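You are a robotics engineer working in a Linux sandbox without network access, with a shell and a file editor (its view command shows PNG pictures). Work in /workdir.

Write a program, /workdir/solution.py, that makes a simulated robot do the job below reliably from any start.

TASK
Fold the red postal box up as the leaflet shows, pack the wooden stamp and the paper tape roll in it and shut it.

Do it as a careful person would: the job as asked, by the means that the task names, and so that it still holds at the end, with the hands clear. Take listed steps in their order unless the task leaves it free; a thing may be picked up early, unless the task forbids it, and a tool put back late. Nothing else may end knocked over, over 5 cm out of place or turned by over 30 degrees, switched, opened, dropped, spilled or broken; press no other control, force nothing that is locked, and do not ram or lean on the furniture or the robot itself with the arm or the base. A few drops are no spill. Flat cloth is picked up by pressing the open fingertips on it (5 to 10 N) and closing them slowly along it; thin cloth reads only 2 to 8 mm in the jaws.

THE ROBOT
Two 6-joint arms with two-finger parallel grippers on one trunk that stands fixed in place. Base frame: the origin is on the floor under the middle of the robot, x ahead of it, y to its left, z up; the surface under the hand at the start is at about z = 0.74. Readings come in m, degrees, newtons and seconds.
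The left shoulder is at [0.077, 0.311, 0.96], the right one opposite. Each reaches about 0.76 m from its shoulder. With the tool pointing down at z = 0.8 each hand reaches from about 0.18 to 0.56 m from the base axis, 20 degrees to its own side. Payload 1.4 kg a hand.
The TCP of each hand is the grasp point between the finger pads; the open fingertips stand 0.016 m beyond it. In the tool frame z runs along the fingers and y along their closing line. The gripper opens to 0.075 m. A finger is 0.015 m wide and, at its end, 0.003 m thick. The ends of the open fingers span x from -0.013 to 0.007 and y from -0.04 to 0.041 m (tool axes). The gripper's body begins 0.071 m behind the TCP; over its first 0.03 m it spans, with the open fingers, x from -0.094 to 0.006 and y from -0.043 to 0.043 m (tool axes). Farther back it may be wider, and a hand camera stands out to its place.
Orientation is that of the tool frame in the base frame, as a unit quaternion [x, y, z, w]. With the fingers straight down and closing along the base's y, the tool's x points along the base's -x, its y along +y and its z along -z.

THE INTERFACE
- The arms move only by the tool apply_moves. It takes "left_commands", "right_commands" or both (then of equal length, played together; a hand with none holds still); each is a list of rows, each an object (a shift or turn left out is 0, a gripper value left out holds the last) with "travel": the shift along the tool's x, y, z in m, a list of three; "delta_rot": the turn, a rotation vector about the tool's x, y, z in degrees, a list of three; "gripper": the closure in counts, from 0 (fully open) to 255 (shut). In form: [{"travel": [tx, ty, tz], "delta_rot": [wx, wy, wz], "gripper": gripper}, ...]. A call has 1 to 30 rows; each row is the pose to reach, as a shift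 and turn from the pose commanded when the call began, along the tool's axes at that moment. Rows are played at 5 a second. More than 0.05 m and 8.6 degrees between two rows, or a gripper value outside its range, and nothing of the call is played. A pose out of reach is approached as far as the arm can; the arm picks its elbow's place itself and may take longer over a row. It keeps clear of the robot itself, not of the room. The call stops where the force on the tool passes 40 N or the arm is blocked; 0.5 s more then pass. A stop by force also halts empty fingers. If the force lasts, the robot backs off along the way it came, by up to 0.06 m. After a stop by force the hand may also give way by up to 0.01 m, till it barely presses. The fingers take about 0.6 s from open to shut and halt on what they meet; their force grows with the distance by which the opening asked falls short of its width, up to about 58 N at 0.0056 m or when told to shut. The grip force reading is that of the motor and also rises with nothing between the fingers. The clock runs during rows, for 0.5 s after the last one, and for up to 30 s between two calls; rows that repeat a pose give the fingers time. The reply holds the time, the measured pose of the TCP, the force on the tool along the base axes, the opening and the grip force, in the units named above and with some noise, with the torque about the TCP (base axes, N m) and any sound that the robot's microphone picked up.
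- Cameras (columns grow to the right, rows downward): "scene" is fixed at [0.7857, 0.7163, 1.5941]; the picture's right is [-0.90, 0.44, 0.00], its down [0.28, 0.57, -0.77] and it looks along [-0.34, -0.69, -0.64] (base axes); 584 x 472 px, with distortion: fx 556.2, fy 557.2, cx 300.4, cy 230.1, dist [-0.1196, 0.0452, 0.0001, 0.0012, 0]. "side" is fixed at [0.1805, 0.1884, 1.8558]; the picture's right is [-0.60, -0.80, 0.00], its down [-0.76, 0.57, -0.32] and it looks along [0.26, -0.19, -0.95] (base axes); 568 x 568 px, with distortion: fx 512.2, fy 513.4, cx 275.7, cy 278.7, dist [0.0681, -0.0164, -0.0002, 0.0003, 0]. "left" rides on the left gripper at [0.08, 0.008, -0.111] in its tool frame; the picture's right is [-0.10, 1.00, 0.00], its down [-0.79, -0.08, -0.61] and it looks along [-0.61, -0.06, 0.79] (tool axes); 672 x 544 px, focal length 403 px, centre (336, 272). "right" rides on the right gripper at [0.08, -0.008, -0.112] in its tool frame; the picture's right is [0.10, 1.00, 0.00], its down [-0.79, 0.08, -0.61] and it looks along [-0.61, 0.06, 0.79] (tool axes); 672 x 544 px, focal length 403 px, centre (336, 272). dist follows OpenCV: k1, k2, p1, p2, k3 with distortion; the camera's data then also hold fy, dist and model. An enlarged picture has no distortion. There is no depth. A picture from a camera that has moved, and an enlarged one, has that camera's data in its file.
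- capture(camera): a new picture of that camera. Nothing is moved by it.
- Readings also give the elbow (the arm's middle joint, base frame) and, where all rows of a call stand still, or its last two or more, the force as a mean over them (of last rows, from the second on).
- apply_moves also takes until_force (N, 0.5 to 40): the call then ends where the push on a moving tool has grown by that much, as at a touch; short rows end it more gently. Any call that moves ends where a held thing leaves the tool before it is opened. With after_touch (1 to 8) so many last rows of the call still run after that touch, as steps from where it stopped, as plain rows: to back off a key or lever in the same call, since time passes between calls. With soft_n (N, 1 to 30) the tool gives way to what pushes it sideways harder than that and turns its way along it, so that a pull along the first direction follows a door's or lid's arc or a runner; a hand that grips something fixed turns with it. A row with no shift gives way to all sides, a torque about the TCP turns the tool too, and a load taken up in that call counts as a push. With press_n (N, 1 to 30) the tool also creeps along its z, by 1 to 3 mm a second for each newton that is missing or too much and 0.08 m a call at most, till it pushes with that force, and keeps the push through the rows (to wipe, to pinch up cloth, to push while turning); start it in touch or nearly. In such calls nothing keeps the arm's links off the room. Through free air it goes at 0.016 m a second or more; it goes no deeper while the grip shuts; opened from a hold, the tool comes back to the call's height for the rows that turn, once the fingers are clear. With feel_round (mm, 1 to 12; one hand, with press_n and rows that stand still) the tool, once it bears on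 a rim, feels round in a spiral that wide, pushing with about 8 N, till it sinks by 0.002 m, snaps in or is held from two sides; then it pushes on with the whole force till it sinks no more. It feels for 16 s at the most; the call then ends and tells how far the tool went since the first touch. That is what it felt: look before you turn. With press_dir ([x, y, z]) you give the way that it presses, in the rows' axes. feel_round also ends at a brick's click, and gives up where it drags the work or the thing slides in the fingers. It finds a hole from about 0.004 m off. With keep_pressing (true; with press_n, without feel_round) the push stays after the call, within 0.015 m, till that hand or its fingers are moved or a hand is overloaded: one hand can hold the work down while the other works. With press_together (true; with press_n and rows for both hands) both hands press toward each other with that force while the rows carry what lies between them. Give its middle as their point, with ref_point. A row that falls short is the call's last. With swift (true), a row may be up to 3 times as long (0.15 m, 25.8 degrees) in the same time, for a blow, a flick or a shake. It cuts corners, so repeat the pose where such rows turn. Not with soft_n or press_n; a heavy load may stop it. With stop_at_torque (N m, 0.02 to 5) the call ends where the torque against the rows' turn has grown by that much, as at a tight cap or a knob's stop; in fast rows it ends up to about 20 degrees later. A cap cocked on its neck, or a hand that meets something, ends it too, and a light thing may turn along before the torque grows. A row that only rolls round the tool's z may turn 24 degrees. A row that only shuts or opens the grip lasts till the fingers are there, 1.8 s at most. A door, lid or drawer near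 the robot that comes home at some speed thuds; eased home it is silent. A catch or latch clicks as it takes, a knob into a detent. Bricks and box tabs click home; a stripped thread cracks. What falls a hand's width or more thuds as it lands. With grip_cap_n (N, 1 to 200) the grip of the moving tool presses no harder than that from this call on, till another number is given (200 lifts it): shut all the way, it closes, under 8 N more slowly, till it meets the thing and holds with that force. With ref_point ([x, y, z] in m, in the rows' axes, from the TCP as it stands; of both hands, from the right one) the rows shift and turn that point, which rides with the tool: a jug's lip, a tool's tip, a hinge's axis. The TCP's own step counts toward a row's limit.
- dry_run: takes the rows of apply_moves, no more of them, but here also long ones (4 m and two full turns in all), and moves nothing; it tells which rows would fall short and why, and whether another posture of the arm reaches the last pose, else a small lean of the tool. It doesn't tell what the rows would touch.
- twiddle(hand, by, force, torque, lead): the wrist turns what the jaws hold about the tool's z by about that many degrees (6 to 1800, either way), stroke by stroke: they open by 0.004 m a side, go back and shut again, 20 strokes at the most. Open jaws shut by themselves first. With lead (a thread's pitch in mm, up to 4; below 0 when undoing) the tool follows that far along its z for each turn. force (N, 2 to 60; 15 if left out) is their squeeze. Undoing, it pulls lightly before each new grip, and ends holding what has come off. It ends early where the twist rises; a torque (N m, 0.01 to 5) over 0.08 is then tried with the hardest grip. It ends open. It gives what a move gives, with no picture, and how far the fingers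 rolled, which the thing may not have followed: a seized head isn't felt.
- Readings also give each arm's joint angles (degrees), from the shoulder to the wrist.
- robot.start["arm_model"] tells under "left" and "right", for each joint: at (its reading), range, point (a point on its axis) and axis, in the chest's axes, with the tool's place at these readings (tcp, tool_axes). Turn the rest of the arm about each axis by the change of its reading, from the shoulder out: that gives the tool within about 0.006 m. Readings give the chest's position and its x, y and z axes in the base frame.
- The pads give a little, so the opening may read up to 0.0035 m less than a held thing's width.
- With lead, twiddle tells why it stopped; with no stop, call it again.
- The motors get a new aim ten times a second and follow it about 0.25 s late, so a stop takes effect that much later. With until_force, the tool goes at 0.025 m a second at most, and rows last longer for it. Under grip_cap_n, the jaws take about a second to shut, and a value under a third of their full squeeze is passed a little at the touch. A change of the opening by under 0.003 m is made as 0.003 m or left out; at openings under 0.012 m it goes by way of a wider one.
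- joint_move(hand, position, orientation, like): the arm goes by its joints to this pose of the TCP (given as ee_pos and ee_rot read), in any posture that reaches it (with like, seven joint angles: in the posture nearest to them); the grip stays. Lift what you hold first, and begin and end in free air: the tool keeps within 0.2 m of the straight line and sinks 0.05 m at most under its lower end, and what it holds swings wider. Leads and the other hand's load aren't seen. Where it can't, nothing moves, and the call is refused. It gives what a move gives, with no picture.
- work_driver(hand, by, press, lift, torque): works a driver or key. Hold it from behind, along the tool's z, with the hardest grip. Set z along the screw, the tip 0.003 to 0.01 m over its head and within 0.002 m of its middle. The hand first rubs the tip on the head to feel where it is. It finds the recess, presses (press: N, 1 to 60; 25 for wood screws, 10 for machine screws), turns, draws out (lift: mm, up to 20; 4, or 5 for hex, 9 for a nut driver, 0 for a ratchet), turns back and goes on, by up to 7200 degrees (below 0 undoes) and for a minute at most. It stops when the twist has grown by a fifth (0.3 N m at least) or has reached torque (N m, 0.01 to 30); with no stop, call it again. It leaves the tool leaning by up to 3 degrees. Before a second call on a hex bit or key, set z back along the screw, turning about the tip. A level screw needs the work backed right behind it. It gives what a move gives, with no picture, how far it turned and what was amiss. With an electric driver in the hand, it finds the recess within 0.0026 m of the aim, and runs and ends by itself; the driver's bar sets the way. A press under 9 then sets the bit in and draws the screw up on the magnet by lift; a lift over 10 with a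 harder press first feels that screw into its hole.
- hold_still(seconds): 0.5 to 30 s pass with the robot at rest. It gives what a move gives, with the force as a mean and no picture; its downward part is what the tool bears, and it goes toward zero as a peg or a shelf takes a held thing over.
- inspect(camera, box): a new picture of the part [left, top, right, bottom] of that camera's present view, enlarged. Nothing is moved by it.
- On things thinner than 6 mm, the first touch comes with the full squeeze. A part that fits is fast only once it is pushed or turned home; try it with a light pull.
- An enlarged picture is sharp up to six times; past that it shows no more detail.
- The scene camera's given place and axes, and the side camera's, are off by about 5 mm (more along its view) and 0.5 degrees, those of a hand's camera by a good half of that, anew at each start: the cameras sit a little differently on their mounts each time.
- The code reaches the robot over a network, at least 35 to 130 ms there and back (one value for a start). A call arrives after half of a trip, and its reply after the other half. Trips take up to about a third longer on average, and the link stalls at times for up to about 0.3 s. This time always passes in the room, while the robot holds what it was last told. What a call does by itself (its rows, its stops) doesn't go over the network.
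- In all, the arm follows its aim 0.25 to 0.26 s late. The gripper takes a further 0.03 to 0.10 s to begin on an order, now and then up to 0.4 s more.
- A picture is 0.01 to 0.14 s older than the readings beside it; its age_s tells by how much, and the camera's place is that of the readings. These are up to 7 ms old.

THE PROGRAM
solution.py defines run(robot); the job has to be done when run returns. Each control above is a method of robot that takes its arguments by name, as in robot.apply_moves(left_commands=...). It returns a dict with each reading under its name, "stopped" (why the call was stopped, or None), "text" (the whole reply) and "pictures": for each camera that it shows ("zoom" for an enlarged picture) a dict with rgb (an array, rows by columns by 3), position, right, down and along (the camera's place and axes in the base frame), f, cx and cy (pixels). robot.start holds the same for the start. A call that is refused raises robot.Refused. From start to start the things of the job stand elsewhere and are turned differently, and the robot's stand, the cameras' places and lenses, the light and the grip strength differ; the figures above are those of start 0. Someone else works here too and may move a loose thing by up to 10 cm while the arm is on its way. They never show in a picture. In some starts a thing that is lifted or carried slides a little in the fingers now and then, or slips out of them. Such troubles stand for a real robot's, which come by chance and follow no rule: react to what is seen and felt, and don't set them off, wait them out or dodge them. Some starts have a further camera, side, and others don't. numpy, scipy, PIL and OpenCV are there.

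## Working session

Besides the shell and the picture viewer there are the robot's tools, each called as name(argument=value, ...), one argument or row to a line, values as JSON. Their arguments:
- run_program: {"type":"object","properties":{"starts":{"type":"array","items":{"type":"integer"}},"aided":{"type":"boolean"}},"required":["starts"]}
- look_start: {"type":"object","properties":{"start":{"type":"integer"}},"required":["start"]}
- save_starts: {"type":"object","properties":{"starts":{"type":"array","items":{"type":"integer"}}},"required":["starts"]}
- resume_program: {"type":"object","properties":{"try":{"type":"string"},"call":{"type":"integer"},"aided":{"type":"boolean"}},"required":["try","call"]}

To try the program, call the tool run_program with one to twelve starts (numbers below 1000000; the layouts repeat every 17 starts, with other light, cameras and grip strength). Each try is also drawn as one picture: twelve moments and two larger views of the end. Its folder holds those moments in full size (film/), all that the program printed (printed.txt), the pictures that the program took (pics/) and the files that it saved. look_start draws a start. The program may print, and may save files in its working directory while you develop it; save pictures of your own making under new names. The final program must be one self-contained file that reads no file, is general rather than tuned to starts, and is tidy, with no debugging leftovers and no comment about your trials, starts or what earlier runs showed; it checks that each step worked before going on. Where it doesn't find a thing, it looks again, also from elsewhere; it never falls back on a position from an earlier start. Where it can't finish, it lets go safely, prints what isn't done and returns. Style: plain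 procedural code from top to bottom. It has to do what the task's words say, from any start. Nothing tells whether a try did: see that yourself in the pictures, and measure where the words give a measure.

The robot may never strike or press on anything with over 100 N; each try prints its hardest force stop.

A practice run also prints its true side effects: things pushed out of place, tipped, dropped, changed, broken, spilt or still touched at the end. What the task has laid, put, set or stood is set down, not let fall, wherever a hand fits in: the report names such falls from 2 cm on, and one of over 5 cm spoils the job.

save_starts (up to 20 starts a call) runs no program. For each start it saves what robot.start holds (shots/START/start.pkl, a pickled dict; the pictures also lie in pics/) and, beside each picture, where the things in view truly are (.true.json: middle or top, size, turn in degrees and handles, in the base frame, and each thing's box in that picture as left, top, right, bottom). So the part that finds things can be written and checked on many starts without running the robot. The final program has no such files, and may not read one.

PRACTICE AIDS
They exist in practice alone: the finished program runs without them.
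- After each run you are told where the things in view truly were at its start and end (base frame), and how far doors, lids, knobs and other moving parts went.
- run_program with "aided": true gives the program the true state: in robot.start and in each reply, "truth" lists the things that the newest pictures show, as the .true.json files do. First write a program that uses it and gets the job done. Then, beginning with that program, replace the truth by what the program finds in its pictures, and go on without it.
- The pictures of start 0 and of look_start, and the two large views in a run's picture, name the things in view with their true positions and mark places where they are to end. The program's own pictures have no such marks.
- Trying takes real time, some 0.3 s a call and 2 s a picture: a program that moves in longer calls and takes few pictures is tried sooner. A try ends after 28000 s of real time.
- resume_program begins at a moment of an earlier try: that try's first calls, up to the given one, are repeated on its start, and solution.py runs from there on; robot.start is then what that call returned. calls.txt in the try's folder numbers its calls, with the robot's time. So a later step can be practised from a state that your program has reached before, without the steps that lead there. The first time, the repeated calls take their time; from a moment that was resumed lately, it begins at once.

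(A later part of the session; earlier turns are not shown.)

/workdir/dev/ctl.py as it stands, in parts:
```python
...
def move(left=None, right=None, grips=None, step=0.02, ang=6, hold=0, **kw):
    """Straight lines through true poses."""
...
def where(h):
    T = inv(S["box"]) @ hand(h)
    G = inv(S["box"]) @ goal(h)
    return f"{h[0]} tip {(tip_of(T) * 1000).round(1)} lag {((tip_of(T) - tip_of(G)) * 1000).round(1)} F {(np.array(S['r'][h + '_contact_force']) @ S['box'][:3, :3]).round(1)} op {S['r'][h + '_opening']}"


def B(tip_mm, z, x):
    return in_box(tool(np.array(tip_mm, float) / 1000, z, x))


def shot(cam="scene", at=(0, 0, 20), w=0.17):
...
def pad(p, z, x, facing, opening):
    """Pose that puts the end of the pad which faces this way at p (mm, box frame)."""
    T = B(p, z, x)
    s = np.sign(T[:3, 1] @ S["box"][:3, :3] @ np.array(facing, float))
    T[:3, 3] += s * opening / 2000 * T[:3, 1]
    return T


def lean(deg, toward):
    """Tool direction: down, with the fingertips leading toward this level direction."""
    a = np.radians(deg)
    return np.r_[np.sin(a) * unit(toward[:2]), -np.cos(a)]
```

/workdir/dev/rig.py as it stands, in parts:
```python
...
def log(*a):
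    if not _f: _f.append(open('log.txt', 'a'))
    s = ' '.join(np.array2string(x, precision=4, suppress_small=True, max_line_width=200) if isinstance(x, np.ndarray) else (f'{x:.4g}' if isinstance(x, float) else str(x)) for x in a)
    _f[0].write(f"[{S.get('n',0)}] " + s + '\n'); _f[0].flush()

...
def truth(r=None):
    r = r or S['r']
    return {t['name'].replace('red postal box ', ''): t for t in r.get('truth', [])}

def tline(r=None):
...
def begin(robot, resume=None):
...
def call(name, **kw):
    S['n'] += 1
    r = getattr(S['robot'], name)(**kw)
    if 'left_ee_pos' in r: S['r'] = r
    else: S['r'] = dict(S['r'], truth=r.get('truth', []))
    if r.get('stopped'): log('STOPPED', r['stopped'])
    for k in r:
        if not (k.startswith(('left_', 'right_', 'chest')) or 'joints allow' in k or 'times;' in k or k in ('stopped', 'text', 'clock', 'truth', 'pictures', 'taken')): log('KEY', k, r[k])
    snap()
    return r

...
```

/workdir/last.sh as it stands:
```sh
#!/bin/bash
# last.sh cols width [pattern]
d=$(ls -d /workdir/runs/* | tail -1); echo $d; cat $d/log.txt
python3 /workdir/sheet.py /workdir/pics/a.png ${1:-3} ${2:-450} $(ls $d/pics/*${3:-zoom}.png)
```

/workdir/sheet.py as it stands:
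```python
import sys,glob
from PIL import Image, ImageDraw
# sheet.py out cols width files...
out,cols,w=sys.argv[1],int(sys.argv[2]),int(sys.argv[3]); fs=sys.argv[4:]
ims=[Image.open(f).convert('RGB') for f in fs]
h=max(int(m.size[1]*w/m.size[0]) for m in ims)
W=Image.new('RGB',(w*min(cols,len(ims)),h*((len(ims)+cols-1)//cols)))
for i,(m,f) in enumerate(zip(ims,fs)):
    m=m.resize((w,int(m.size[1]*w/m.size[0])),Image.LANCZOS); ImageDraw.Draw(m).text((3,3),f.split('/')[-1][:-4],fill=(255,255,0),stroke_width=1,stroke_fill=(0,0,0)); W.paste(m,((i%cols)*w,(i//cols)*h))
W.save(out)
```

```bash
cd /workdir; ./last.sh 5 300
```

```text
/workdir/runs/018_start0
[53] box=[0.389, -0.012, 0.741],-7,t0 Rside=10 r tip [ 10.5 -56.4  71.7] lag [ 0.5 31.6 19. ] F [ 1.2  1.4 -1.1] op 0.05 l tip [-14.8 -21.6  -1.7] lag [-4.8  3.4 -3.7] F [ 1.9  6.  22. ] op 0.0
[54] box=[0.389, -0.012, 0.741],-7,t0 Rside=10 r tip [  8.9 -63.4  44.9] lag [-1.1 12.1 10.1] F [-0.8 -0.4  1.2] op 0.05 l tip [-14.8 -21.6  -1.7] lag [-4.8  3.4 -3.7] F [ 0.8  4.7 21.3] op 0.0
[56] box=[0.389, -0.012, 0.741],-7,t0 Rside=10 r tip [  8.5 -95.3  19.6] lag [-1.5 -0.6 -1.7] F [-0.5 -0.1  0.9] op 0.0 l tip [-14.7 -21.7  -1.7] lag [-4.7  3.3 -3.7] F [ 2.1  5.9 21.7] op 0.0
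[58] box=[0.388, -0.012, 0.741],-7,t0 Rside=9 r tip [   1.7 -101.4    6.9] lag [ -8.3  -7.2 -12.6] F [ 0.5 -0.3  1.1] op 0.0
[58] bent 55 box=[0.388, -0.012, 0.741],-7,t0 Rside=9 r tip [   1.7 -101.4    6.9] lag [ -8.3  -7.2 -12.6] F [ 0.5 -0.3  1.1] op 0.0 [0.04, 0.04, 0.04]
[60] open box=[0.389, -0.03, 0.745],-7,t3 Rside=3 backwall=1 Rlidwing=1
[61] STOPPED stopped in row 10 (right hand): the force on the tool passed its limit at 46 N (the readings are from after the stop); the commanded pose is now the measured one
[61] KEY stops so far 1, the hardest at 46 N
[61] KEY stopped in row 10 (right hand) the force on the tool passed its limit at 46 N (the readings are from after the stop); the commanded pose is now the measured one
[61] free box=[0.395, -0.024, 0.741],-9,t0 Rside=8 Rlidwing=1
[62] KEY stops so far 1, the hardest at 46 N
[62] later box=[0.395, -0.024, 0.741],-9,t0 Rside=8 Rlidwing=1
[63] KEY right hand out of reach, approached as far as the arm can row 1 (row 1: joint 5 at its end (1 is at the shoulder); short by 0.034 m and 4.0 degrees)
[63] KEY stops so far 1, the hardest at 46 N
[64] KEY stops so far 1, the hardest at 46 N
[65] KEY right hand out of reach, approached as far as the arm can row 1 (row 1: joint 5 at its end (1 is at the shoulder); short by 0.003 m and 5.0 degrees)
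[65] KEY stops so far 1, the hardest at 46 N
[65] bent 90 box=[0.395, -0.024, 0.741],-9,t0 Rside=8 Rlidwing=1 r tip [   9.  -109.8   54.4] lag [ -1.  -28.2  31. ] F [-0.2  1.  -0.1] op 0.0 [0.07, -0.02, 0.05]
[67] KEY right hand out of reach, approached as far as the arm can row 1 (row 1: joint 5 at its end (1 is at the shoulder); short by 0.025 m and 3.0 degrees)
[67] KEY stops so far 1, the hardest at 46 N
[67] open box=[0.395, -0.024, 0.741],-9,t0 Rside=8 Rlidwing=1
[68] KEY right hand out of reach, approached as far as the arm can row 1 (row 1: joint 5 at its end (1 is at the shoulder); short by 0.004 m and 5.0 degrees)
[68] KEY stops so far 1, the hardest at 46 N
[68] free box=[0.395, -0.024, 0.741],-9,t0 Rside=8 Rlidwing=1
[69] KEY stops so far 1, the hardest at 46 N
[69] later box=[0.395, -0.024, 0.741],-9,t0 Rside=8 Rlidwing=1
[70] KEY right hand out of reach, approached as far as the arm can row 1 (row 1: joint 5 at its end (1 is at the shoulder); short by 0.006 m and 1.0 degrees)
[70] KEY stops so far 1, the hardest at 46 N
[71] KEY stops so far 1, the hardest at 46 N
[72] KEY right hand out of reach, approached as far as the arm can row 1 (row 1: joint 5 at its end (1 is at the shoulder); short by 0.005 m and 4.0 degrees)
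[72] KEY stops so far 1, the hardest at 46 N
[72] bent 110 box=[0.395, -0.024, 0.741],-9,t0 Rside=8 Rlidwing=1 r tip [   8.8 -110.    54.6] lag [ -1.2 -35.9  32.5] F [-0.5 -0.1 -0.9] op 0.0 [0.07, 0.02, 0.05]
[74] KEY right hand out of reach, approached as far as the arm can row 1 (row 1: joint 5 at its end (1 is at the shoulder); short by 0.014 m and 1.0 degrees)
[74] KEY stops so far 1, the hardest at 46 N
[74] open box=[0.395, -0.024, 0.741],-9,t0 Rside=8 Rlidwing=1
[75] KEY right hand out of reach, approached as far as the arm can row 1 (row 1: joint 5 at its end (1 is at the shoulder); short by 0.012 m and 7.0 degrees)
[75] KEY stops so far 1, the hardest at 46 N
[75] free box=[0.395, -0.024, 0.741],-9,t0 Rside=8 Rlidwing=1
[76] KEY stops so far 1, the hardest at 46 N
[76] later box=[0.395, -0.024, 0.741],-9,t0 Rside=8 Rlidwing=1
[77] KEY right hand out of reach, approached as far as the arm can row 1 (row 1: joint 5 at its end (1 is at the shoulder); short by 0.007 m and 1.0 degrees)
[77] KEY stops so far 1, the hardest at 46 N
[78] KEY stops so far 1, the hardest at 46 N
[78] MISS 0.106 {'right': array([ 39.,  75.,  41.,  88., 111.,  56.])}
[79] KEY right hand out of reach, approached as far as the arm can row 1 (row 1: joint 5 at its end (1 is at the shoulder); short by 0.005 m and 5.0 degrees)
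[79] KEY stops so far 1, the hardest at 46 N
[79] bent 130 box=[0.395, -0.024, 0.741],-9,t0 Rside=8 Rlidwing=1 r tip [  10.1 -109.7   55.5] lag [ -3.2 -45.5  40.7] F [-1.6  0.1 -0.1] op 0.0 [0.05, 0.01, 0.06]
[80] MISS 0.1341 {'right': array([ 39.,  79.,  31.,  88., 111.,  56.])}
[81] KEY right hand out of reach, approached as far as the arm can row 1 (row 1: joint 5 at its end (1 is at the shoulder); short by 0.039 m and 7.0 degrees)
[81] KEY stops so far 1, the hardest at 46 N
[81] open box=[0.395, -0.024, 0.741],-9,t0 Rside=8 Rlidwing=1
[82] KEY right hand out of reach, approached as far as the arm can row 1 (row 1: joint 5 at its end (1 is at the shoulder); short by 0.015 m and 5.0 degrees)
[82] KEY stops so far 1, the hardest at 46 N
[82] free box=[0.395, -0.024, 0.741],-9,t0 Rside=8 Rlidwing=1
[83] KEY stops so far 1, the hardest at 46 N
[83] later box=[0.395, -0.024, 0.741],-9,t0 Rside=8 Rlidwing=1
[84] KEY right hand out of reach, approached as far as the arm can row 1 (row 1: joint 5 at its end (1 is at the shoulder); short by 0.008 m and 2.0 degrees)
[84] KEY stops so far 1, the hardest at 46 N
[85] KEY stops so far 1, the hardest at 46 N
[85] MISS 0.1488 {'right': array([ 42.,  97.,   2.,  88., 119.,  69.])}
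[86] KEY right hand out of reach, approached as far as the arm can row 1 (row 1: joint 5 at its end (1 is at the shoulder); short by 0.004 m and 4.0 degrees)
[86] KEY stops so far 1, the hardest at 46 N
[87] KEY stops so far 1, the hardest at 46 N
[87] bent 150 box=[0.395, -0.024, 0.741],-9,t0 Rside=8 Rlidwing=1 r tip [  10.3 -109.7   55.6] lag [ -59.5 -119.    98.3] F [-0.1  0.7 -0.6] op 0.0 [0.05, 0.01, 0.05]
[88] MISS 0.1489 {'right': array([ 42.,  97.,   2.,  88., 119.,  69.])}
[89] KEY right hand out of reach, approached as far as the arm can row 1 (row 1: joint 5 at its end (1 is at the shoulder); short by 0.028 m and 4.0 degrees)
[89] KEY stops so far 1, the hardest at 46 N
[89] open box=[0.395, -0.024, 0.741],-9,t0 Rside=8 Rlidwing=1
[89] MISS 0.2326 {'right': array([ -3., 118.,   2.,  88.,   4.,  23.])}
[90] KEY right hand out of reach, approached as far as the arm can row 1 (row 1: joint 5 at its end (1 is at the shoulder); short by 0.045 m and 5.0 degrees)
[90] KEY stops so far 1, the hardest at 46 N
[90] free box=[0.395, -0.024, 0.741],-9,t0 Rside=8 Rlidwing=1
[91] KEY stops so far 1, the hardest at 46 N
[91] later box=[0.395, -0.024, 0.741],-9,t0 Rside=8 Rlidwing=1
[91] MISS 0.2084 {'right': array([ -3., 118.,   2.,  88.,   4.,  23.])}
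[92] KEY right hand out of reach, approached as far as the arm can row 1 (row 1: joint 5 at its end (1 is at the shoulder); short by 0.005 m and 2.0 degrees)
[92] KEY stops so far 1, the hardest at 46 N
[92] MISS 0.2084 {'right': array([ -3., 118.,   2.,  88.,   4.,  23.])}
[93] KEY stops so far 1, the hardest at 46 N
```

View /workdir/pics/a.png

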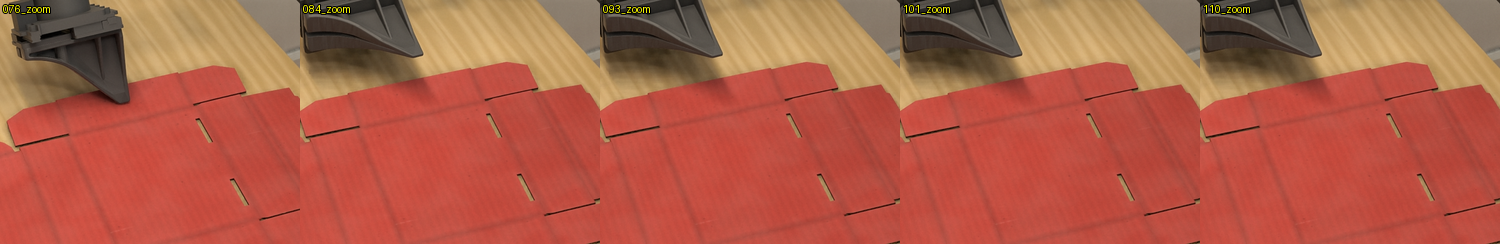

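```bash
cd /workdir; python3 - <<'E'
s=open('dev/rig.py').read()
s=s.replace("""or k in ('stopped', 'text', 'clock', 'truth', 'pictures', 'taken')): log('KEY', k, r[k])""","""or k.startswith(('stops so far', 'stopped')) or k in ('text', 'clock', 'truth', 'pictures', 'taken')): log('KEY', k[:40], str(r[k])[:110])""")
s=s.replace("log('STOPPED', r['stopped'])","log('STOPPED', r['stopped'][:90])")
s+='''

class Abort(Exception): pass

def ang(n):
    t = truth().get(n)
    return t['now'] if t else float('nan')

def need(c, what=''):
    if not c:
        log('ABORT', what); raise Abort(what)
'''
open('dev/rig.py','w').write(s)
E
cat > solution.py <<'E'
import sys; sys.path.insert(0,'/workdir/dev')
from ctl import *
def run(robot):
    try: go_(robot)
    except Abort: shot('scene',(0,-60,30),0.12)
def go_(robot):
    begin(robot,(18,53))
    x=[-1,0,0]
    op=50
    P=lambda p,t=5: pad(p,lean(t,[0,1]),x,(0,1,0),op)
    move(right=[P((10,-140,45),30),P((10,-140,4),30),P((10,-126,2),30)],step=0.01,hold=1)
    def arc(a):
        t=np.interp(a,[0,60,100,150],[30,30,10,5])
        r=np.interp(a,[0,60,90],[46.8,46.8,35]); dep=np.interp(a,[10,60,90],[7,12,0])
        c=np.radians(a); tt=np.radians(t)
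        return P((10,-81.6-r*np.cos(c)-1.4*np.sin(c)+dep*np.sin(tt),1.4+r*np.sin(c)-1.4*np.cos(c)-dep*np.cos(tt)),t)
    def f(a): 
        c=np.radians(a); N=np.interp(a,[10,30,60],[5,4,0])
        return [0,N*np.cos(c)+3*np.sin(c),-N*np.sin(c)+3*np.cos(c)]
    a0=10
    for a1,wait in ((60,0),(90,0),(90,20),(110,0),(125,0)):
        As=np.arange(a0,a1+0.1,5)
        move(right=[arc(a) for a in As],push={'right':[f(a) for a in As]},hold=2,step=0.03,ang=8)
        if wait: call('hold_still',seconds=wait)
        b=ang('right side')
        log('bent',a1,b,where('right'))
        need(b>a1-25)
        a0=a1-40
        move(right=[arc(a) for a in np.arange(a1,a0-0.1,-5)],hold=2,step=0.03,ang=8)
        c=ang('right side')
        call('hold_still',seconds=10)
        log('free',c,ang('right side'),tline())
    shot('scene',(0,-60,30),0.12)
E
```

```text
(no output)
```

resume_program(
  try="018_start0",
  call=53,
  aided=true,
)

```text
start 0: the program ran to its end; ended at 176 s after 16 calls; force stops 0; side effects: kit box is still touched; kit box right side is still touched; picture: runs/019_start0/film.png
truly, at the start (base frame, m): red postal box middle [0.389, -0.012, 0.741], turned -97.0 degrees; wooden stamp middle [0.374, 0.184, 0.749], turned -5.0 degrees; red postal box inside top [0.391, -0.012, 0.743], turned -97.0 degrees; paper tape roll middle [0.388, -0.258, 0.749], turned 84.0 degrees; red postal box right side middle [0.375, -0.117, 0.741], turned to -0.0 degrees (shut 90.0, open 0.0); red postal box right front ear middle [0.281, -0.104, 0.741], turned to -0.0 degrees (shut 90.0, open 0.0); red postal box right back ear middle [0.467, -0.128, 0.741], turned to 0.0 degrees (shut 90.0, open 0.0); red postal box front wall middle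 [0.296, 0.0, 0.741], turned to -0.0 degrees (shut 90.0, open 0.0); red postal box wall top middle [0.269, 0.003, 0.741], turned to -0.0 degrees (shut 90.0, open 0.0); red postal box back wall middle [0.481, -0.024, 0.741], turned to -0.0 degrees (shut 90.0, open 0.0); red postal box right lid wing middle [0.559, -0.13, 0.741], turned to 0.0 degrees (shut 90.0, open 0.0); red postal box inner wall middle [0.242, 0.007, 0.741], turned to 0.0 degrees (shut 90.0, open 0.0); red postal box lid middle [0.569, -0.035, 0.741], turned to 0.0 degrees (shut 90.0, open 0.0); red postal box left side middle [0.402, 0.093, 0.741], turned to -0.0 degrees (shut 90.0, open 0.0); red postal box left front ear middle [0.308, 0.105, 0.741], turned to -0.0 degrees (shut 90.0, open 0.0); red postal box left back ear middle [0.494, 0.081, 0.741], turned to 0.0 degrees (shut 90.0, open 0.0)
truly, at the end (base frame, m): red postal box middle [0.389, -0.013, 0.741], turned -97.0 degrees; wooden stamp middle [0.374, 0.184, 0.749], turned -5.0 degrees; red postal box inside top [0.39, -0.013, 0.743], turned -97.0 degrees; paper tape roll middle [0.388, -0.258, 0.749], turned 84.0 degrees; red postal box right side middle [0.379, -0.09, 0.765], turned to 98.8 degrees (shut 90.0, open 0.0); red postal box front wall middle [0.296, -0.001, 0.741], turned to 0.0 degrees (shut 90.0, open 0.0); red postal box right back ear middle [0.471, -0.102, 0.765], turned to 0.0 degrees (shut 90.0, open 0.0); red postal box back wall middle [0.481, -0.025, 0.741], turned to 0.1 degrees (shut 90.0, open 0.0); red postal box right front ear middle [0.285, -0.078, 0.765], turned to 0.0 degrees (shut 90.0, open 0.0); red postal box wall top middle [0.269, 0.002, 0.742], turned to -0.0 degrees (shut 90.0, open 0.0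); red postal box left side middle [0.402, 0.092, 0.742], turned to 0.1 degrees (shut 90.0, open 0.0); red postal box inner wall middle [0.242, 0.005, 0.742], turned to -0.0 degrees (shut 90.0, open 0.0); red postal box left front ear middle [0.307, 0.104, 0.742], turned to -0.0 degrees (shut 90.0, open 0.0); red postal box left back ear middle [0.494, 0.08, 0.742], turned to 0.1 degrees (shut 90.0, open 0.0); red postal box right lid wing middle [0.559, -0.13, 0.741], turned to 0.0 degrees (shut 90.0, open 0.0); red postal box lid middle [0.568, -0.036, 0.742], turned to -0.1 degrees (shut 90.0, open 0.0)
truly, parts that move: red postal box right side turns from 90 (shut) to 0 (open) degrees: -0 at the start, -0 to 98.8 on the way, 98.8 at the end; red postal box right front ear turns from 90 (shut) to 0 (open) degrees: -0 at the start, -0 to -0 on the way, 0 at the end; red postal box right back ear turns from 90 (shut) to 0 (open) degrees: 0 at the start, 0 to 0.1 on the way, 0 at the end; red postal box front wall turns from 90 (shut) to 0 (open) degrees: -0 at the start, -0 to -0 on the way, 0 at the end; red postal box wall top turns from 90 (shut) to 0 (open) degrees: -0 at the start, -0 to -0 on the way, -0 at the end; red postal box back wall turns from 90 (shut) to 0 (open) degrees: -0 at the start, -0 to 0.1 on the way, 0.1 at the end; red postal box right lid wing turns from 90 (shut) to 0 (open) degrees: 0 at the start, 0 to 0 on the way, 0 at the end; red postal box inner wall turns from 90 (shut) to 0 (open) degrees: 0 at the start, 0 to 0 on the way, -0 at the end
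```

```bash
cd /workdir; ./last.sh 5 400; python3 - <<'E'
import json,glob
import numpy as np
for n in range(17):
    th={}
    for f in glob.glob(f'/workdir/shots/{n}/pics/*.true.json'):
        for t in json.load(open(f))['things']: th[t['name']]=t
    b=th['red postal box']; print(n,b['centre'][:2],b['yaw']+90,[th[k]['centre'][:2] for k in ('wooden stamp','paper tape roll') if k in th],[k for k in th if not k.startswith('red') and k not in ('wooden stamp','paper tape roll')])
E
```

```text
/workdir/runs/019_start0
[55] bent 60 42.2 r tip [ 11.1 -86.7  37.2] lag [ 1.1 -8.1 -6.1] F [ 0.6 -3.9 -2.3] op 0.0504
[57] free 18.9 18.9 box=[0.389, -0.012, 0.741],-7,t0 Rside=19
[58] bent 90 75.8 r tip [  6.2 -63.1  40.8] lag [-3.8 -4.2 -2. ] F [-1.8 -5.3  0.1] op 0.0503
[60] free 44.4 43.6 box=[0.389, -0.012, 0.741],-7,t0 Rside=44
[62] bent 90 77.5 r tip [  7.3 -62.   40.8] lag [-2.7 -3.1 -2. ] F [-2.5 -4.9  0.6] op 0.0503
[64] free 46.4 45.6 box=[0.389, -0.013, 0.741],-7,t0 Rside=46
[65] bent 110 87.1 r tip [  7.1 -55.8  36.7] lag [-2.9 -9.6 -2. ] F [-2.  -6.4  1.5] op 0.0503
[67] free 62.1 61.9 box=[0.389, -0.013, 0.741],-7,t0 Rside=62
[68] bent 125 98.8 r tip [  6.3 -49.8  32.7] lag [ -3.7 -11.9  -1.5] F [-2.6 -5.3  2.2] op 0.0503
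[68] ABORT 
0 [0.389, -0.012] -7.0 [[0.374, 0.184], [0.388, -0.258]] []
1 [0.317, -0.007] -2.0 [[0.302, 0.176], [0.316, -0.282]] []
2 [0.414, 0.011] 13.0 [[0.42, 0.211], [0.343, -0.265]] []
3 [0.332, 0.022] -11.0 [[0.303, 0.279], [0.363, -0.186]] []
4 [0.45, -0.014] 18.0 [[0.509, 0.265], [0.497, -0.227]] []
5 [0.375, -0.004] 10.0 [[0.376, 0.194], [0.403, -0.221]] []
6 [0.399, -0.035] 16.0 [[0.409, 0.202], [0.395, -0.272]] []
7 [0.345, -0.131] 16.0 [[0.348, 0.16], [0.344, -0.333]] []
8 [0.364, -0.018] -13.0 [[0.376, 0.206], [0.413, -0.249]] []
9 [0.446, -0.043] -13.0 [[0.469, 0.207], [0.451, -0.231]] []
10 [0.394, 0.025] 17.0 [[0.403, 0.278], [0.442, -0.165]] []
11 [0.365, -0.066] -8.0 [[0.341, 0.121], [0.344, -0.369]] []
12 [0.376, -0.19] 10.0 [[0.394, 0.104], [0.38, -0.372]] []
13 [0.439, 0.011] -7.0 [[0.509, 0.242], [0.52, -0.21]] []
14 [0.296, 0.003] 1.0 [[0.328, 0.205], [0.352, -0.279]] []
15 [0.456, -0.052] 21.0 [[0.41, 0.122], [0.394, -0.327]] []
16 [0.377, -0.122] -37.0 [[0.347, 0.123], [0.34, -0.365]] []
```

```bash
cd /workdir; cat > solution.py <<'E'
import sys; sys.path.insert(0,'/workdir/dev')
from ctl import *
def run(robot):
    try: go_(robot)
    except Abort: shot('scene',(0,-60,30),0.12)
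def go_(robot):
    begin(robot,(19,68))
    x=[-1,0,0]
    op=50
    P=lambda p,t=5: pad(p,lean(t,[0,1]),x,(0,1,0),op)
    def arc(a):
        t=np.interp(a,[0,60,100,150],[30,30,15,15])
        r=np.interp(a,[0,60,90],[46.8,46.8,37]); dep=np.interp(a,[10,60,90],[7,12,0])
        c=np.radians(a); tt=np.radians(t)
        return P((10,-81.6-r*np.cos(c)-1.4*np.sin(c)+dep*np.sin(tt),1.4+r*np.sin(c)-1.4*np.cos(c)-dep*np.cos(tt)),t)
    def f(a): 
        c=np.radians(a); N=0
        return [0,N*np.cos(c)+6*np.sin(c),-N*np.sin(c)+6*np.cos(c)]
    move(left=B((-10,25,30),lean(40,[0,-1]),x))
    move(left=B((-10,25,2),lean(40,[0,-1]),x),push={'left':[[0,0,0],[0,0,-10],[0,0,-20]]},hold=3)
    a1=125
    for nxt,wait in ((125,0),(140,0),(140,25),(155,0),(170,0),(0,0)):
        move(right=[arc(a) for a in np.arange(a1,29,-10)],hold=2,step=0.03,ang=8)
        c=ang('right side')
        call('hold_still',seconds=10)
        log('free',c,ang('right side'),tline())
        if not nxt: break
        a1=nxt
        As=np.arange(40,a1+0.1,5)
        move(right=[arc(a) for a in As],push={'right':[f(a) for a in As]},hold=2,step=0.03,ang=8)
        if wait: call('hold_still',seconds=wait)
        b=ang('right side')
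        log('bent',a1,b,where('right'))
        need(b>80)
    shot('scene',(0,-60,30),0.12)
E
```

```text
(no output)
```

resume_program(
  try="019_start0",
  call=68,
  aided=true,
)

```text
start 0: the program ran to its end; ended at 197 s after 6 calls; force stops 0; side effects: kit box is still touched; picture: runs/020_start0/film.png
truly, at the start (base frame, m): red postal box middle [0.389, -0.012, 0.741], turned -97.0 degrees; wooden stamp middle [0.374, 0.184, 0.749], turned -5.0 degrees; red postal box inside top [0.391, -0.012, 0.743], turned -97.0 degrees; paper tape roll middle [0.388, -0.258, 0.749], turned 84.0 degrees; red postal box right side middle [0.375, -0.117, 0.741], turned to -0.0 degrees (shut 90.0, open 0.0); red postal box right front ear middle [0.281, -0.104, 0.741], turned to -0.0 degrees (shut 90.0, open 0.0); red postal box right back ear middle [0.467, -0.128, 0.741], turned to 0.0 degrees (shut 90.0, open 0.0); red postal box front wall middle [0.296, 0.0, 0.741], turned to -0.0 degrees (shut 90.0, open 0.0); red postal box wall top middle [0.269, 0.003, 0.741], turned to -0.0 degrees (shut 90.0, open 0.0); red postal box back wall middle [0.481, -0.024, 0.741], turned to -0.0 degrees (shut 90.0, open 0.0); red postal box right lid wing middle [0.559, -0.13, 0.741], turned to 0.0 degrees (shut 90.0, open 0.0); red postal box inner wall middle [0.242, 0.007, 0.741], turned to 0.0 degrees (shut 90.0, open 0.0); red postal box lid middle [0.569, -0.035, 0.741], turned to 0.0 degrees (shut 90.0, open 0.0); red postal box left side middle [0.402, 0.093, 0.741], turned to -0.0 degrees (shut 90.0, open 0.0); red postal box left front ear middle [0.308, 0.105, 0.741], turned to -0.0 degrees (shut 90.0, open 0.0); red postal box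 left back ear middle [0.494, 0.081, 0.741], turned to 0.0 degrees (shut 90.0, open 0.0)
truly, at the end (base frame, m): red postal box middle [0.397, 0.028, 0.741], turned -98.0 degrees; wooden stamp middle [0.374, 0.184, 0.749], turned -6.0 degrees; red postal box inside top [0.398, 0.028, 0.743], turned -98.0 degrees; paper tape roll middle [0.388, -0.258, 0.749], turned 84.0 degrees; red postal box right side middle [0.384, -0.067, 0.761], turned to 52.3 degrees (shut 90.0, open 0.0); red postal box front wall middle [0.304, 0.041, 0.742], turned to 0.0 degrees (shut 90.0, open 0.0); red postal box right back ear middle [0.476, -0.08, 0.76], turned to 0.0 degrees (shut 90.0, open 0.0); red postal box wall top middle [0.277, 0.044, 0.742], turned to 0.0 degrees (shut 90.0, open 0.0); red postal box left side middle [0.411, 0.133, 0.742], turned to 0.1 degrees (shut 90.0, open 0.0); red postal box back wall middle [0.489, 0.016, 0.742], turned to 0.2 degrees (shut 90.0, open 0.0); red postal box right front ear middle [0.29, -0.055, 0.76], turned to 0.0 degrees (shut 90.0, open 0.0); red postal box inner wall middle [0.25, 0.048, 0.742], turned to -0.0 degrees (shut 90.0, open 0.0); red postal box left front ear middle [0.317, 0.145, 0.742], turned to 0.0 degrees (shut 90.0, open 0.0); red postal box left back ear middle [0.503, 0.12, 0.742], turned to 0.1 degrees (shut 90.0, open 0.0); red postal box right lid wing middle [0.567, -0.091, 0.742], turned to 0.0 degrees (shut 90.0, open 0.0); red postal box lid middle [0.576, 0.004, 0.742], turned to -0.3 degrees (shut 90.0, open 0.0)
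truly, parts that move: red postal box right side turns from 90 (shut) to 0 (open) degrees: -0 at the start, -0 to 98.8 on the way, 52.3 at the end; red postal box right front ear turns from 90 (shut) to 0 (open) degrees: -0 at the start, -0 to -0 on the way, 0 at the end; red postal box right back ear turns from 90 (shut) to 0 (open) degrees: 0 at the start, 0 to 0.1 on the way, 0 at the end; red postal box front wall turns from 90 (shut) to 0 (open) degrees: -0 at the start, -0 to -0 on the way, 0 at the end; red postal box wall top turns from 90 (shut) to 0 (open) degrees: -0 at the start, -0 to -0 on the way, 0 at the end; red postal box back wall turns from 90 (shut) to 0 (open) degrees: -0 at the start, -0 to 0.2 on the way, 0.2 at the end; red postal box right lid wing turns from 90 (shut) to 0 (open) degrees: 0 at the start, 0 to 0 on the way, 0 at the end; red postal box inner wall turns from 90 (shut) to 0 (open) degrees: 0 at the start, 0 to 0 on the way, -0 at the end
```

```bash
cd /workdir; ./last.sh 5 400
```

```text
/workdir/runs/020_start0
[72] free 52.3 52.3 box=[0.397, 0.028, 0.741],-8,t0 Rside=52
[73] bent 125 52.3 r tip [ 15.7 -17.3  36.9] lag [ 5.7 20.1 -2.1] F [-3.3 -1.9  0.8] op 0.05
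[73] ABORT 
```

```bash
cd /workdir; cat > solution.py <<'E'
import sys; sys.path.insert(0,'/workdir/dev')
from ctl import *
def run(robot):
    try: go_(robot)
    except Abort: shot('scene',(0,-60,30),0.12)
def go_(robot):
    begin(robot,(18,53))
    x=[-1,0,0]
    op=50
    P=lambda p,t=5: pad(p,lean(t,[0,1]),x,(0,1,0),op)
    move(left=B((-10,-25,20),lean(50,[0,-1]),x))
    move(left=B((-10,45,20),lean(35,[0,-1]),x))
    move(left=B((-10,45,2),lean(35,[0,-1]),x),push={'left':[[0,0,0],[0,0,-10],[0,0,-25]]},hold=3)
    move(right=[P((10,-140,45),30),P((10,-140,4),30),P((10,-126,2),30)],step=0.01,hold=1)
    def arc(a):
        t=np.interp(a,[0,60,100,180],[30,30,15,10])
        r=np.interp(a,[0,60,90],[46.8,46.8,35]); dep=np.interp(a,[10,60,90],[7,12,0])
        c=np.radians(a); tt=np.radians(t)
        return P((10,-81.6-r*np.cos(c)-1.4*np.sin(c)+dep*np.sin(tt),1.4+r*np.sin(c)-1.4*np.cos(c)-dep*np.cos(tt)),t)
    def f(a): 
        c=np.radians(a); N=np.interp(a,[10,30,60],[5,4,0]); k=np.interp(a,[10,40,90],[3,6,7])
        return [0,N*np.cos(c)+k*np.sin(c),-N*np.sin(c)+k*np.cos(c)]
    a0=10
    for a1,wait in ((55,0),(75,0),(95,0),(95,0),(95,25),(115,0),(135,0),(155,0),(175,0),(175,20)):
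        As=np.arange(a0,a1+0.1,5)
        move(right=[arc(a) for a in As],push={'right':[f(a) for a in As]},hold=2,step=0.03,ang=8)
        if wait: call('hold_still',seconds=wait)
        b=ang('right side')
        log('bent',a1,b,where('right'))
        need(b>a1-35)
        a0=max(5,a1*0.5-25)
        move(right=[arc(a) for a in np.arange(a1,a0-0.1,-5)],hold=2,step=0.03,ang=8)
        c=ang('right side')
        call('hold_still',seconds=10)
        log('free',c,ang('right side'),tline())
    shot('scene',(0,-60,30),0.12)
E
```

```text
(no output)
```

resume_program(
  try="018_start0",
  call=53,
  aided=true,
)

```text
start 0: the program ran to its end; ended at 211 s after 22 calls; force stops 0; side effects: kit box is still touched; picture: runs/021_start0/film.png
truly, at the start (base frame, m): red postal box middle [0.389, -0.012, 0.741], turned -97.0 degrees; wooden stamp middle [0.374, 0.184, 0.749], turned -5.0 degrees; red postal box inside top [0.391, -0.012, 0.743], turned -97.0 degrees; paper tape roll middle [0.388, -0.258, 0.749], turned 84.0 degrees; red postal box right side middle [0.375, -0.117, 0.741], turned to -0.0 degrees (shut 90.0, open 0.0); red postal box right front ear middle [0.281, -0.104, 0.741], turned to -0.0 degrees (shut 90.0, open 0.0); red postal box right back ear middle [0.467, -0.128, 0.741], turned to 0.0 degrees (shut 90.0, open 0.0); red postal box front wall middle [0.296, 0.0, 0.741], turned to -0.0 degrees (shut 90.0, open 0.0); red postal box wall top middle [0.269, 0.003, 0.741], turned to -0.0 degrees (shut 90.0, open 0.0); red postal box back wall middle [0.481, -0.024, 0.741], turned to -0.0 degrees (shut 90.0, open 0.0); red postal box right lid wing middle [0.559, -0.13, 0.741], turned to 0.0 degrees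 (shut 90.0, open 0.0); red postal box inner wall middle [0.242, 0.007, 0.741], turned to 0.0 degrees (shut 90.0, open 0.0); red postal box lid middle [0.569, -0.035, 0.741], turned to 0.0 degrees (shut 90.0, open 0.0); red postal box left side middle [0.402, 0.093, 0.741], turned to -0.0 degrees (shut 90.0, open 0.0); red postal box left front ear middle [0.308, 0.105, 0.741], turned to -0.0 degrees (shut 90.0, open 0.0); red postal box left back ear middle [0.494, 0.081, 0.741], turned to 0.0 degrees (shut 90.0, open 0.0)
truly, at the end (base frame, m): red postal box middle [0.389, -0.011, 0.741], turned -97.0 degrees; wooden stamp middle [0.374, 0.184, 0.749], turned -5.0 degrees; red postal box inside top [0.391, -0.012, 0.743], turned -97.0 degrees; paper tape roll middle [0.388, -0.258, 0.749], turned 84.0 degrees; red postal box left side middle [0.402, 0.093, 0.742], turned to 0.2 degrees (shut 90.0, open 0.0); red postal box right side middle [0.378, -0.102, 0.764], turned to 67.0 degrees (shut 90.0, open 0.0); red postal box left front ear middle [0.308, 0.105, 0.742], turned to 0.0 degrees (shut 90.0, open 0.0); red postal box front wall middle [0.296, 0.0, 0.742], turned to 0.0 degrees (shut 90.0, open 0.0); red postal box back wall middle [0.481, -0.023, 0.741], turned to 0.1 degrees (shut 90.0, open 0.0); red postal box right back ear middle [0.47, -0.113, 0.764], turned to 0.0 degrees (shut 90.0, open 0.0); red postal box left back ear middle [0.494, 0.082, 0.742], turned to 0.1 degrees (shut 90.0, open 0.0); red postal box wall top middle [0.269, 0.004, 0.742], turned to -0.0 degrees (shut 90.0, open 0.0); red postal box right front ear middle [0.283, -0.09, 0.764], turned to -0.0 degrees (shut 90.0, open 0.0); red postal box inner wall middle [0.242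, 0.007, 0.742], turned to -0.0 degrees (shut 90.0, open 0.0); red postal box lid middle [0.569, -0.034, 0.742], turned to -0.1 degrees (shut 90.0, open 0.0); red postal box right lid wing middle [0.56, -0.129, 0.742], turned to -0.0 degrees (shut 90.0, open 0.0)
truly, parts that move: red postal box right side turns from 90 (shut) to 0 (open) degrees: -0 at the start, -0 to 114 on the way, 67 at the end; red postal box right front ear turns from 90 (shut) to 0 (open) degrees: -0 at the start, -0 to -0 on the way, -0 at the end; red postal box right back ear turns from 90 (shut) to 0 (open) degrees: 0 at the start, 0 to 0.1 on the way, 0 at the end; red postal box front wall turns from 90 (shut) to 0 (open) degrees: -0 at the start, -0 to -0 on the way, 0 at the end; red postal box wall top turns from 90 (shut) to 0 (open) degrees: -0 at the start, -0 to -0 on the way, -0 at the end; red postal box back wall turns from 90 (shut) to 0 (open) degrees: -0 at the start, -0 to 0.1 on the way, 0.1 at the end; red postal box right lid wing turns from 90 (shut) to 0 (open) degrees: 0 at the start, 0 to 0 on the way, -0 at the end; red postal box inner wall turns from 90 (shut) to 0 (open) degrees: 0 at the start, 0 to 0 on the way, -0 at the end
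```

```bash
cd /workdir; ./last.sh 5 400
```

```text
/workdir/runs/021_start0
[58] bent 55 60.4 r tip [ 10.9 -74.4  47.1] lag [0.9 7.8 5.7] F [-1.3 -3.3 -4.7] op 0.0503
[60] free 28 28 box=[0.389, -0.012, 0.741],-7,t0 Rside=28
[61] bent 75 84.2 r tip [ 10.3 -58.6  48.1] lag [0.3 9.7 2.7] F [-2.6 -4.8 -2.7] op 0.0503
[63] free 41.3 41.2 box=[0.389, -0.012, 0.741],-7,t0 Rside=41
[64] bent 95 103.5 r tip [ 10.8 -45.2  46.2] lag [ 0.8 12.4  2.1] F [-1.5 -4.4 -0.1] op 0.0503
[66] free 51.9 51.9 box=[0.389, -0.012, 0.741],-7,t0 Rside=52
[67] bent 95 110 r tip [ 10.5 -39.9  50. ] lag [ 0.5 17.8  5.9] F [-3.  -3.8  0.7] op 0.0502
[69] free 57.2 57.2 box=[0.389, -0.012, 0.741],-7,t0 Rside=57
[71] bent 95 114 r tip [ 12.9 -36.7  50.2] lag [ 2.9 20.9  6.1] F [-1.2 -3.4  0.3] op 0.0502
[73] free 67 67 box=[0.389, -0.011, 0.741],-7,t0 Rside=67
[74] bent 115 67 r tip [ 14.6 -16.8  44.4] lag [ 4.6 28.5  4. ] F [-2.8 -1.1  0.4] op 0.05
[74] ABORT 
```

```bash
cd /workdir; cat > solution.py <<'E'
import sys; sys.path.insert(0,'/workdir/dev')
from ctl import *
def run(robot):
    try: go_(robot)
    except Abort: shot('scene',(0,-60,30),0.12)
def go_(robot):
    begin(robot,(21,63))
    x=[-1,0,0]
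    op=50
    P=lambda p,t=5: pad(p,lean(t,[0,1]),x,(0,1,0),op)
    def arc(a):
        t=np.interp(a,[0,60,100,180],[30,30,15,10])
        r=np.interp(a,[0,60,90],[46.8,46.8,31]); dep=np.interp(a,[10,60,90],[7,12,0])
        c=np.radians(a); tt=np.radians(t)
        return P((10,-81.6-r*np.cos(c)-1.4*np.sin(c)+dep*np.sin(tt),1.4+r*np.sin(c)-1.4*np.cos(c)-dep*np.cos(tt)),t)
    def f(a): 
        c=np.radians(a); N=0; k=np.interp(a,[10,40,90],[0,2,5])
        return [0,N*np.cos(c)+k*np.sin(c),-N*np.sin(c)+k*np.cos(c)]
    a0=20
    for a1,wait in ((90,0),(90,1),(90,2),(90,4),(130,0),(150,0),(170,0),(185,0),(185,1)):
        As=np.arange(a0,a1+0.1,5)
        move(right=[arc(a) for a in As],push={'right':[f(a) for a in As]},hold=2,step=0.03,ang=8)
        b0=ang('right side')
        for _ in range(wait): call('hold_still',seconds=30)
        b=ang('right side')
        log('bent',a1,wait*30,b0,b,where('right'))
        need(b>a1-35)
        a0=max(5,a1*0.5-15)
        move(right=[arc(a) for a in np.arange(a1,a0-0.1,-5)],hold=2,step=0.03,ang=8)
        log('free',tline())
    call('hold_still',seconds=30)
    log('free',tline())
E
```

```text
(no output)
```

resume_program(
  try="021_start0",
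  call=63,
  aided=true,
)

```text
start 0: the program ran to its end; ended at 404 s after 23 calls; force stops 0; side effects: kit box is still touched; kit box right side is still touched; picture: runs/022_start0/film.png
truly, at the start (base frame, m): red postal box middle [0.389, -0.012, 0.741], turned -97.0 degrees; wooden stamp middle [0.374, 0.184, 0.749], turned -5.0 degrees; red postal box inside top [0.391, -0.012, 0.743], turned -97.0 degrees; paper tape roll middle [0.388, -0.258, 0.749], turned 84.0 degrees; red postal box right side middle [0.375, -0.117, 0.741], turned to -0.0 degrees (shut 90.0, open 0.0); red postal box right front ear middle [0.281, -0.104, 0.741], turned to -0.0 degrees (shut 90.0, open 0.0); red postal box right back ear middle [0.467, -0.128, 0.741], turned to 0.0 degrees (shut 90.0, open 0.0); red postal box front wall middle [0.296, 0.0, 0.741], turned to -0.0 degrees (shut 90.0, open 0.0); red postal box wall top middle [0.269, 0.003, 0.741], turned to -0.0 degrees (shut 90.0, open 0.0); red postal box back wall middle [0.481, -0.024, 0.741], turned to -0.0 degrees (shut 90.0, open 0.0); red postal box right lid wing middle [0.559, -0.13, 0.741], turned to 0.0 degrees (shut 90.0, open 0.0); red postal box inner wall middle [0.242, 0.007, 0.741], turned to 0.0 degrees (shut 90.0, open 0.0); red postal box lid middle [0.569, -0.035, 0.741], turned to 0.0 degrees (shut 90.0, open 0.0); red postal box left side middle [0.402, 0.093, 0.741], turned to -0.0 degrees (shut 90.0, open 0.0); red postal box left front ear middle [0.308, 0.105, 0.741], turned to -0.0 degrees (shut 90.0, open 0.0); red postal box left back ear middle [0.494, 0.081, 0.741], turned to 0.0 degrees (shut 90.0, open 0.0)
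truly, at the end (base frame, m): red postal box middle [0.389, -0.01, 0.741], turned -97.0 degrees; wooden stamp middle [0.374, 0.184, 0.749], turned -5.0 degrees; red postal box inside top [0.391, -0.011, 0.743], turned -97.0 degrees; paper tape roll middle [0.388, -0.258, 0.749], turned 84.0 degrees; red postal box right side middle [0.382, -0.074, 0.758], turned to 136.7 degrees (shut 90.0, open 0.0); red postal box left side middle [0.402, 0.094, 0.742], turned to 0.2 degrees (shut 90.0, open 0.0); red postal box right back ear middle [0.473, -0.087, 0.76], turned to -5.9 degrees (shut 90.0, open 0.0); red postal box left front ear middle [0.308, 0.106, 0.742], turned to 0.0 degrees (shut 90.0, open 0.0); red postal box back wall middle [0.482, -0.022, 0.741], turned to 0.1 degrees (shut 90.0, open 0.0); red postal box front wall middle [0.297, 0.001, 0.742], turned to 0.0 degrees (shut 90.0, open 0.0); red postal box right front ear middle [0.287, -0.065, 0.76], turned to -5.9 degrees (shut 90.0, open 0.0); red postal box left back ear middle [0.494, 0.083, 0.742], turned to 0.2 degrees (shut 90.0, open 0.0); red postal box wall top middle [0.269, 0.004, 0.742], turned to -0.0 degrees (shut 90.0, open 0.0); red postal box inner wall middle [0.243, 0.007, 0.742], turned to -0.0 degrees (shut 90.0, open 0.0); red postal box lid middle [0.569, -0.032, 0.742], turned to -0.1 degrees (shut 90.0, open 0.0); red postal box right lid wing middle [0.561, -0.127, 0.742], turned to -0.0 degrees (shut 90.0, open 0.0)
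truly, parts that move: red postal box right side turns from 90 (shut) to 0 (open) degrees: -0 at the start, -0 to 138 on the way, 136.7 at the end; red postal box right front ear turns from 90 (shut) to 0 (open) degrees: -0 at the start, -8 to -0 on the way, -5.9 at the end; red postal box right back ear turns from 90 (shut) to 0 (open) degrees: 0 at the start, -8 to 0.1 on the way, -5.9 at the end; red postal box front wall turns from 90 (shut) to 0 (open) degrees: -0 at the start, -0 to -0 on the way, 0 at the end; red postal box wall top turns from 90 (shut) to 0 (open) degrees: -0 at the start, -0 to -0 on the way, -0 at the end; red postal box back wall turns from 90 (shut) to 0 (open) degrees: -0 at the start, -0 to 0.1 on the way, 0.1 at the end; red postal box right lid wing turns from 90 (shut) to 0 (open) degrees: 0 at the start, 0 to 0 on the way, -0 at the end; red postal box inner wall turns from 90 (shut) to 0 (open) degrees: 0 at the start, 0 to 0 on the way, -0 at the end
```

```bash
cd /workdir; ./last.sh 5 400 2>/dev/null
```

```text
/workdir/runs/022_start0
[64] bent 90 0 92.5 92.5 r tip [ 12.  -52.5  45.3] lag [2.  6.8 4.9] F [-2.2 -4.2  1.8] op 0.0502
[65] free box=[0.389, -0.012, 0.741],-7,t0 Rside=46
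[67] bent 90 30 96.3 98.6 r tip [ 10.  -48.9  46.2] lag [ 0.  10.4  5.8] F [-1.6 -2.4  1.4] op 0.0502
[68] free box=[0.389, -0.011, 0.741],-7,t0 Rside=57
[71] bent 90 60 100.8 103.4 r tip [ 12.6 -45.6  45.8] lag [ 2.6 13.7  5.4] F [-0.8 -2.5  2.7] op 0.05
[72] free box=[0.389, -0.011, 0.741],-7,t0 Rside=60
[77] bent 90 120 101.7 104.2 r tip [ 11.7 -44.6  46.2] lag [ 1.7 14.7  5.8] F [-0.3 -2.8  1.9] op 0.05
[78] free box=[0.389, -0.011, 0.741],-7,t0 Rside=61
[79] bent 130 0 128.9 128.9 r tip [ 11.6 -30.9  33.6] lag [1.6 7.5 1.9] F [-2.2 -3.   3.3] op 0.05
[80] free box=[0.389, -0.011, 0.741],-7,t0 Rside=69
[81] bent 150 0 136.6 136.6 r tip [ 11.2 -27.8  28.9] lag [1.2 3.2 5.6] F [-1.9 -3.4  6.1] op 0.05
[82] free box=[0.389, -0.01, 0.741],-7,t0 Rside=76 Rbackear=-1 Rfrontear=-1
[83] bent 170 0 138 138 r tip [ 11.7 -32.5  21.5] lag [ 1.7 -5.7  8.7] F [-0.8 -3.2  9.2] op 0.05
[84] free box=[0.389, -0.01, 0.741],-7,t0 Rside=80 Rbackear=-1 Rfrontear=-1
[85] bent 185 0 136.7 136.7 r tip [ 10.9 -41.2  12.8] lag [  0.9 -15.2   8.4] F [ 1.3 -2.5 11.5] op 0.05
[85] ABORT 
```

```bash
cd /workdir; python3 - <<'E'
import os,glob,pickle
for d in ('009_start0','021_start0','022_start0'):
    fs=sorted(glob.glob(f'runs/{d}/st/*.pkl'),key=lambda f:int(os.path.basename(f)[:-4]))
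    rows=[(int(os.path.basename(f)[:-4]),os.path.getmtime(f),pickle.load(open(f,'rb'))['S']['r'].get('clock')) for f in fs]
    print(d,' '.join(f"{b[0]}:{b[1]-a[1]:.1f}/{(b[2] or 0)-(a[2] or 0):.1f}" for a,b in zip(rows,rows[1:])))
E
python3 - <<'E'
import os
for gl in ('egl','osmesa'):
    import subprocess
    r=subprocess.run(['python3','-c',"import mujoco;m=mujoco.MjModel.from_xml_string('<mujoco><worldbody><geom size=\"1\"/></worldbody></mujoco>');d=mujoco.MjData(m);r=mujoco.Renderer(m,100,100);mujoco.mj_forward(m,d);r.update_scene(d);print(r.render().shape)"],env=dict(os.environ,MUJOCO_GL=gl),capture_output=True,text=True)
    print(gl,r.stdout,r.stderr[-200:])
E
free -g; python3 -c "import matplotlib; print(matplotlib.__version__)"; which gcc
```

```text
009_start0 1:1.4/2.0 2:1.9/3.7 3:13.1/0.0 4:1.6/3.4 5:11.0/0.0 6:3.4/2.8 7:13.4/0.0 8:1.8/3.0 9:10.1/0.0 10:1.6/3.0 11:15.0/0.0 12:2.8/3.0 13:11.1/0.0 14:2.6/3.0 15:12.2/0.0 16:1.8/3.4 17:10.5/0.0 18:2.0/3.0 19:3.7/3.5 20:10.1/0.0 21:2.0/3.3 22:12.3/0.0 23:1.8/2.8 24:11.6/0.0 25:1.5/3.2 26:15.8/0.0 27:1.5/3.0 28:10.7/0.0 29:1.6/3.0 30:12.7/0.0 31:1.7/3.0 32:9.9/0.0 33:1.7/3.4 34:12.7/0.0 35:3.5/2.8 36:1.2/3.3
021_start0 55:2.5/1.4 56:1.9/1.6 57:3.5/3.0 58:5.5/3.0 59:4.1/3.3 60:12.9/10.5 61:6.2/4.1 62:4.7/3.6 63:11.3/10.6 64:6.1/4.5 65:4.4/4.0 66:9.7/10.6 67:4.7/4.0 68:4.2/4.0 69:10.7/10.6 70:5.3/4.1 71:21.3/25.5 72:5.9/4.1 73:8.4/10.5 74:7.2/4.9 75:5.2/0.0
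022_start0 65:6.1/3.7 66:6.2/3.8 67:40.9/30.6 68:9.8/3.7 69:5.6/3.6 70:34.9/30.6 71:113.3/30.6 72:6.8/3.7 73:3.6/3.6 74:26.7/30.5 75:33.0/30.6 76:36.7/30.6 77:29.2/30.6 78:6.3/3.7 79:7.8/5.2 80:6.7/4.5 81:6.4/5.2 82:7.6/4.8 83:7.7/5.7 84:4.8/5.3 85:5.5/5.8 86:6.4/0.0
egl  ine 87, in <module>
    raw_eglQueryString = _p.PLATFORM.EGL.eglQueryString
                         ^^^^^^^^^^^^^^^^^^^^^^^^^^^^^^
AttributeError: 'NoneType' object has no attribute 'eglQueryString'

osmesa  line 4, in <module>
    _error_checker = _ErrorChecker( _p, _p.GL.glGetError )
                                        ^^^^^^^^^^^^^^^^
AttributeError: 'NoneType' object has no attribute 'glGetError'

               total        used        free      shared  buff/cache   available
Mem:               3           0           3           0           0           3
Swap:              0           0           0Traceback (most recent call last):
  File "<string>", line 1, in <module>
    import matplotlib; print(matplotlib.__version__)
    ^^^^^^^^^^^^^^^^^
ModuleNotFoundError: No module named 'matplotlib'
which: no gcc in (/usr/local/sbin:/usr/local/bin:/usr/sbin:/usr/bin:/sbin:/bin)
```

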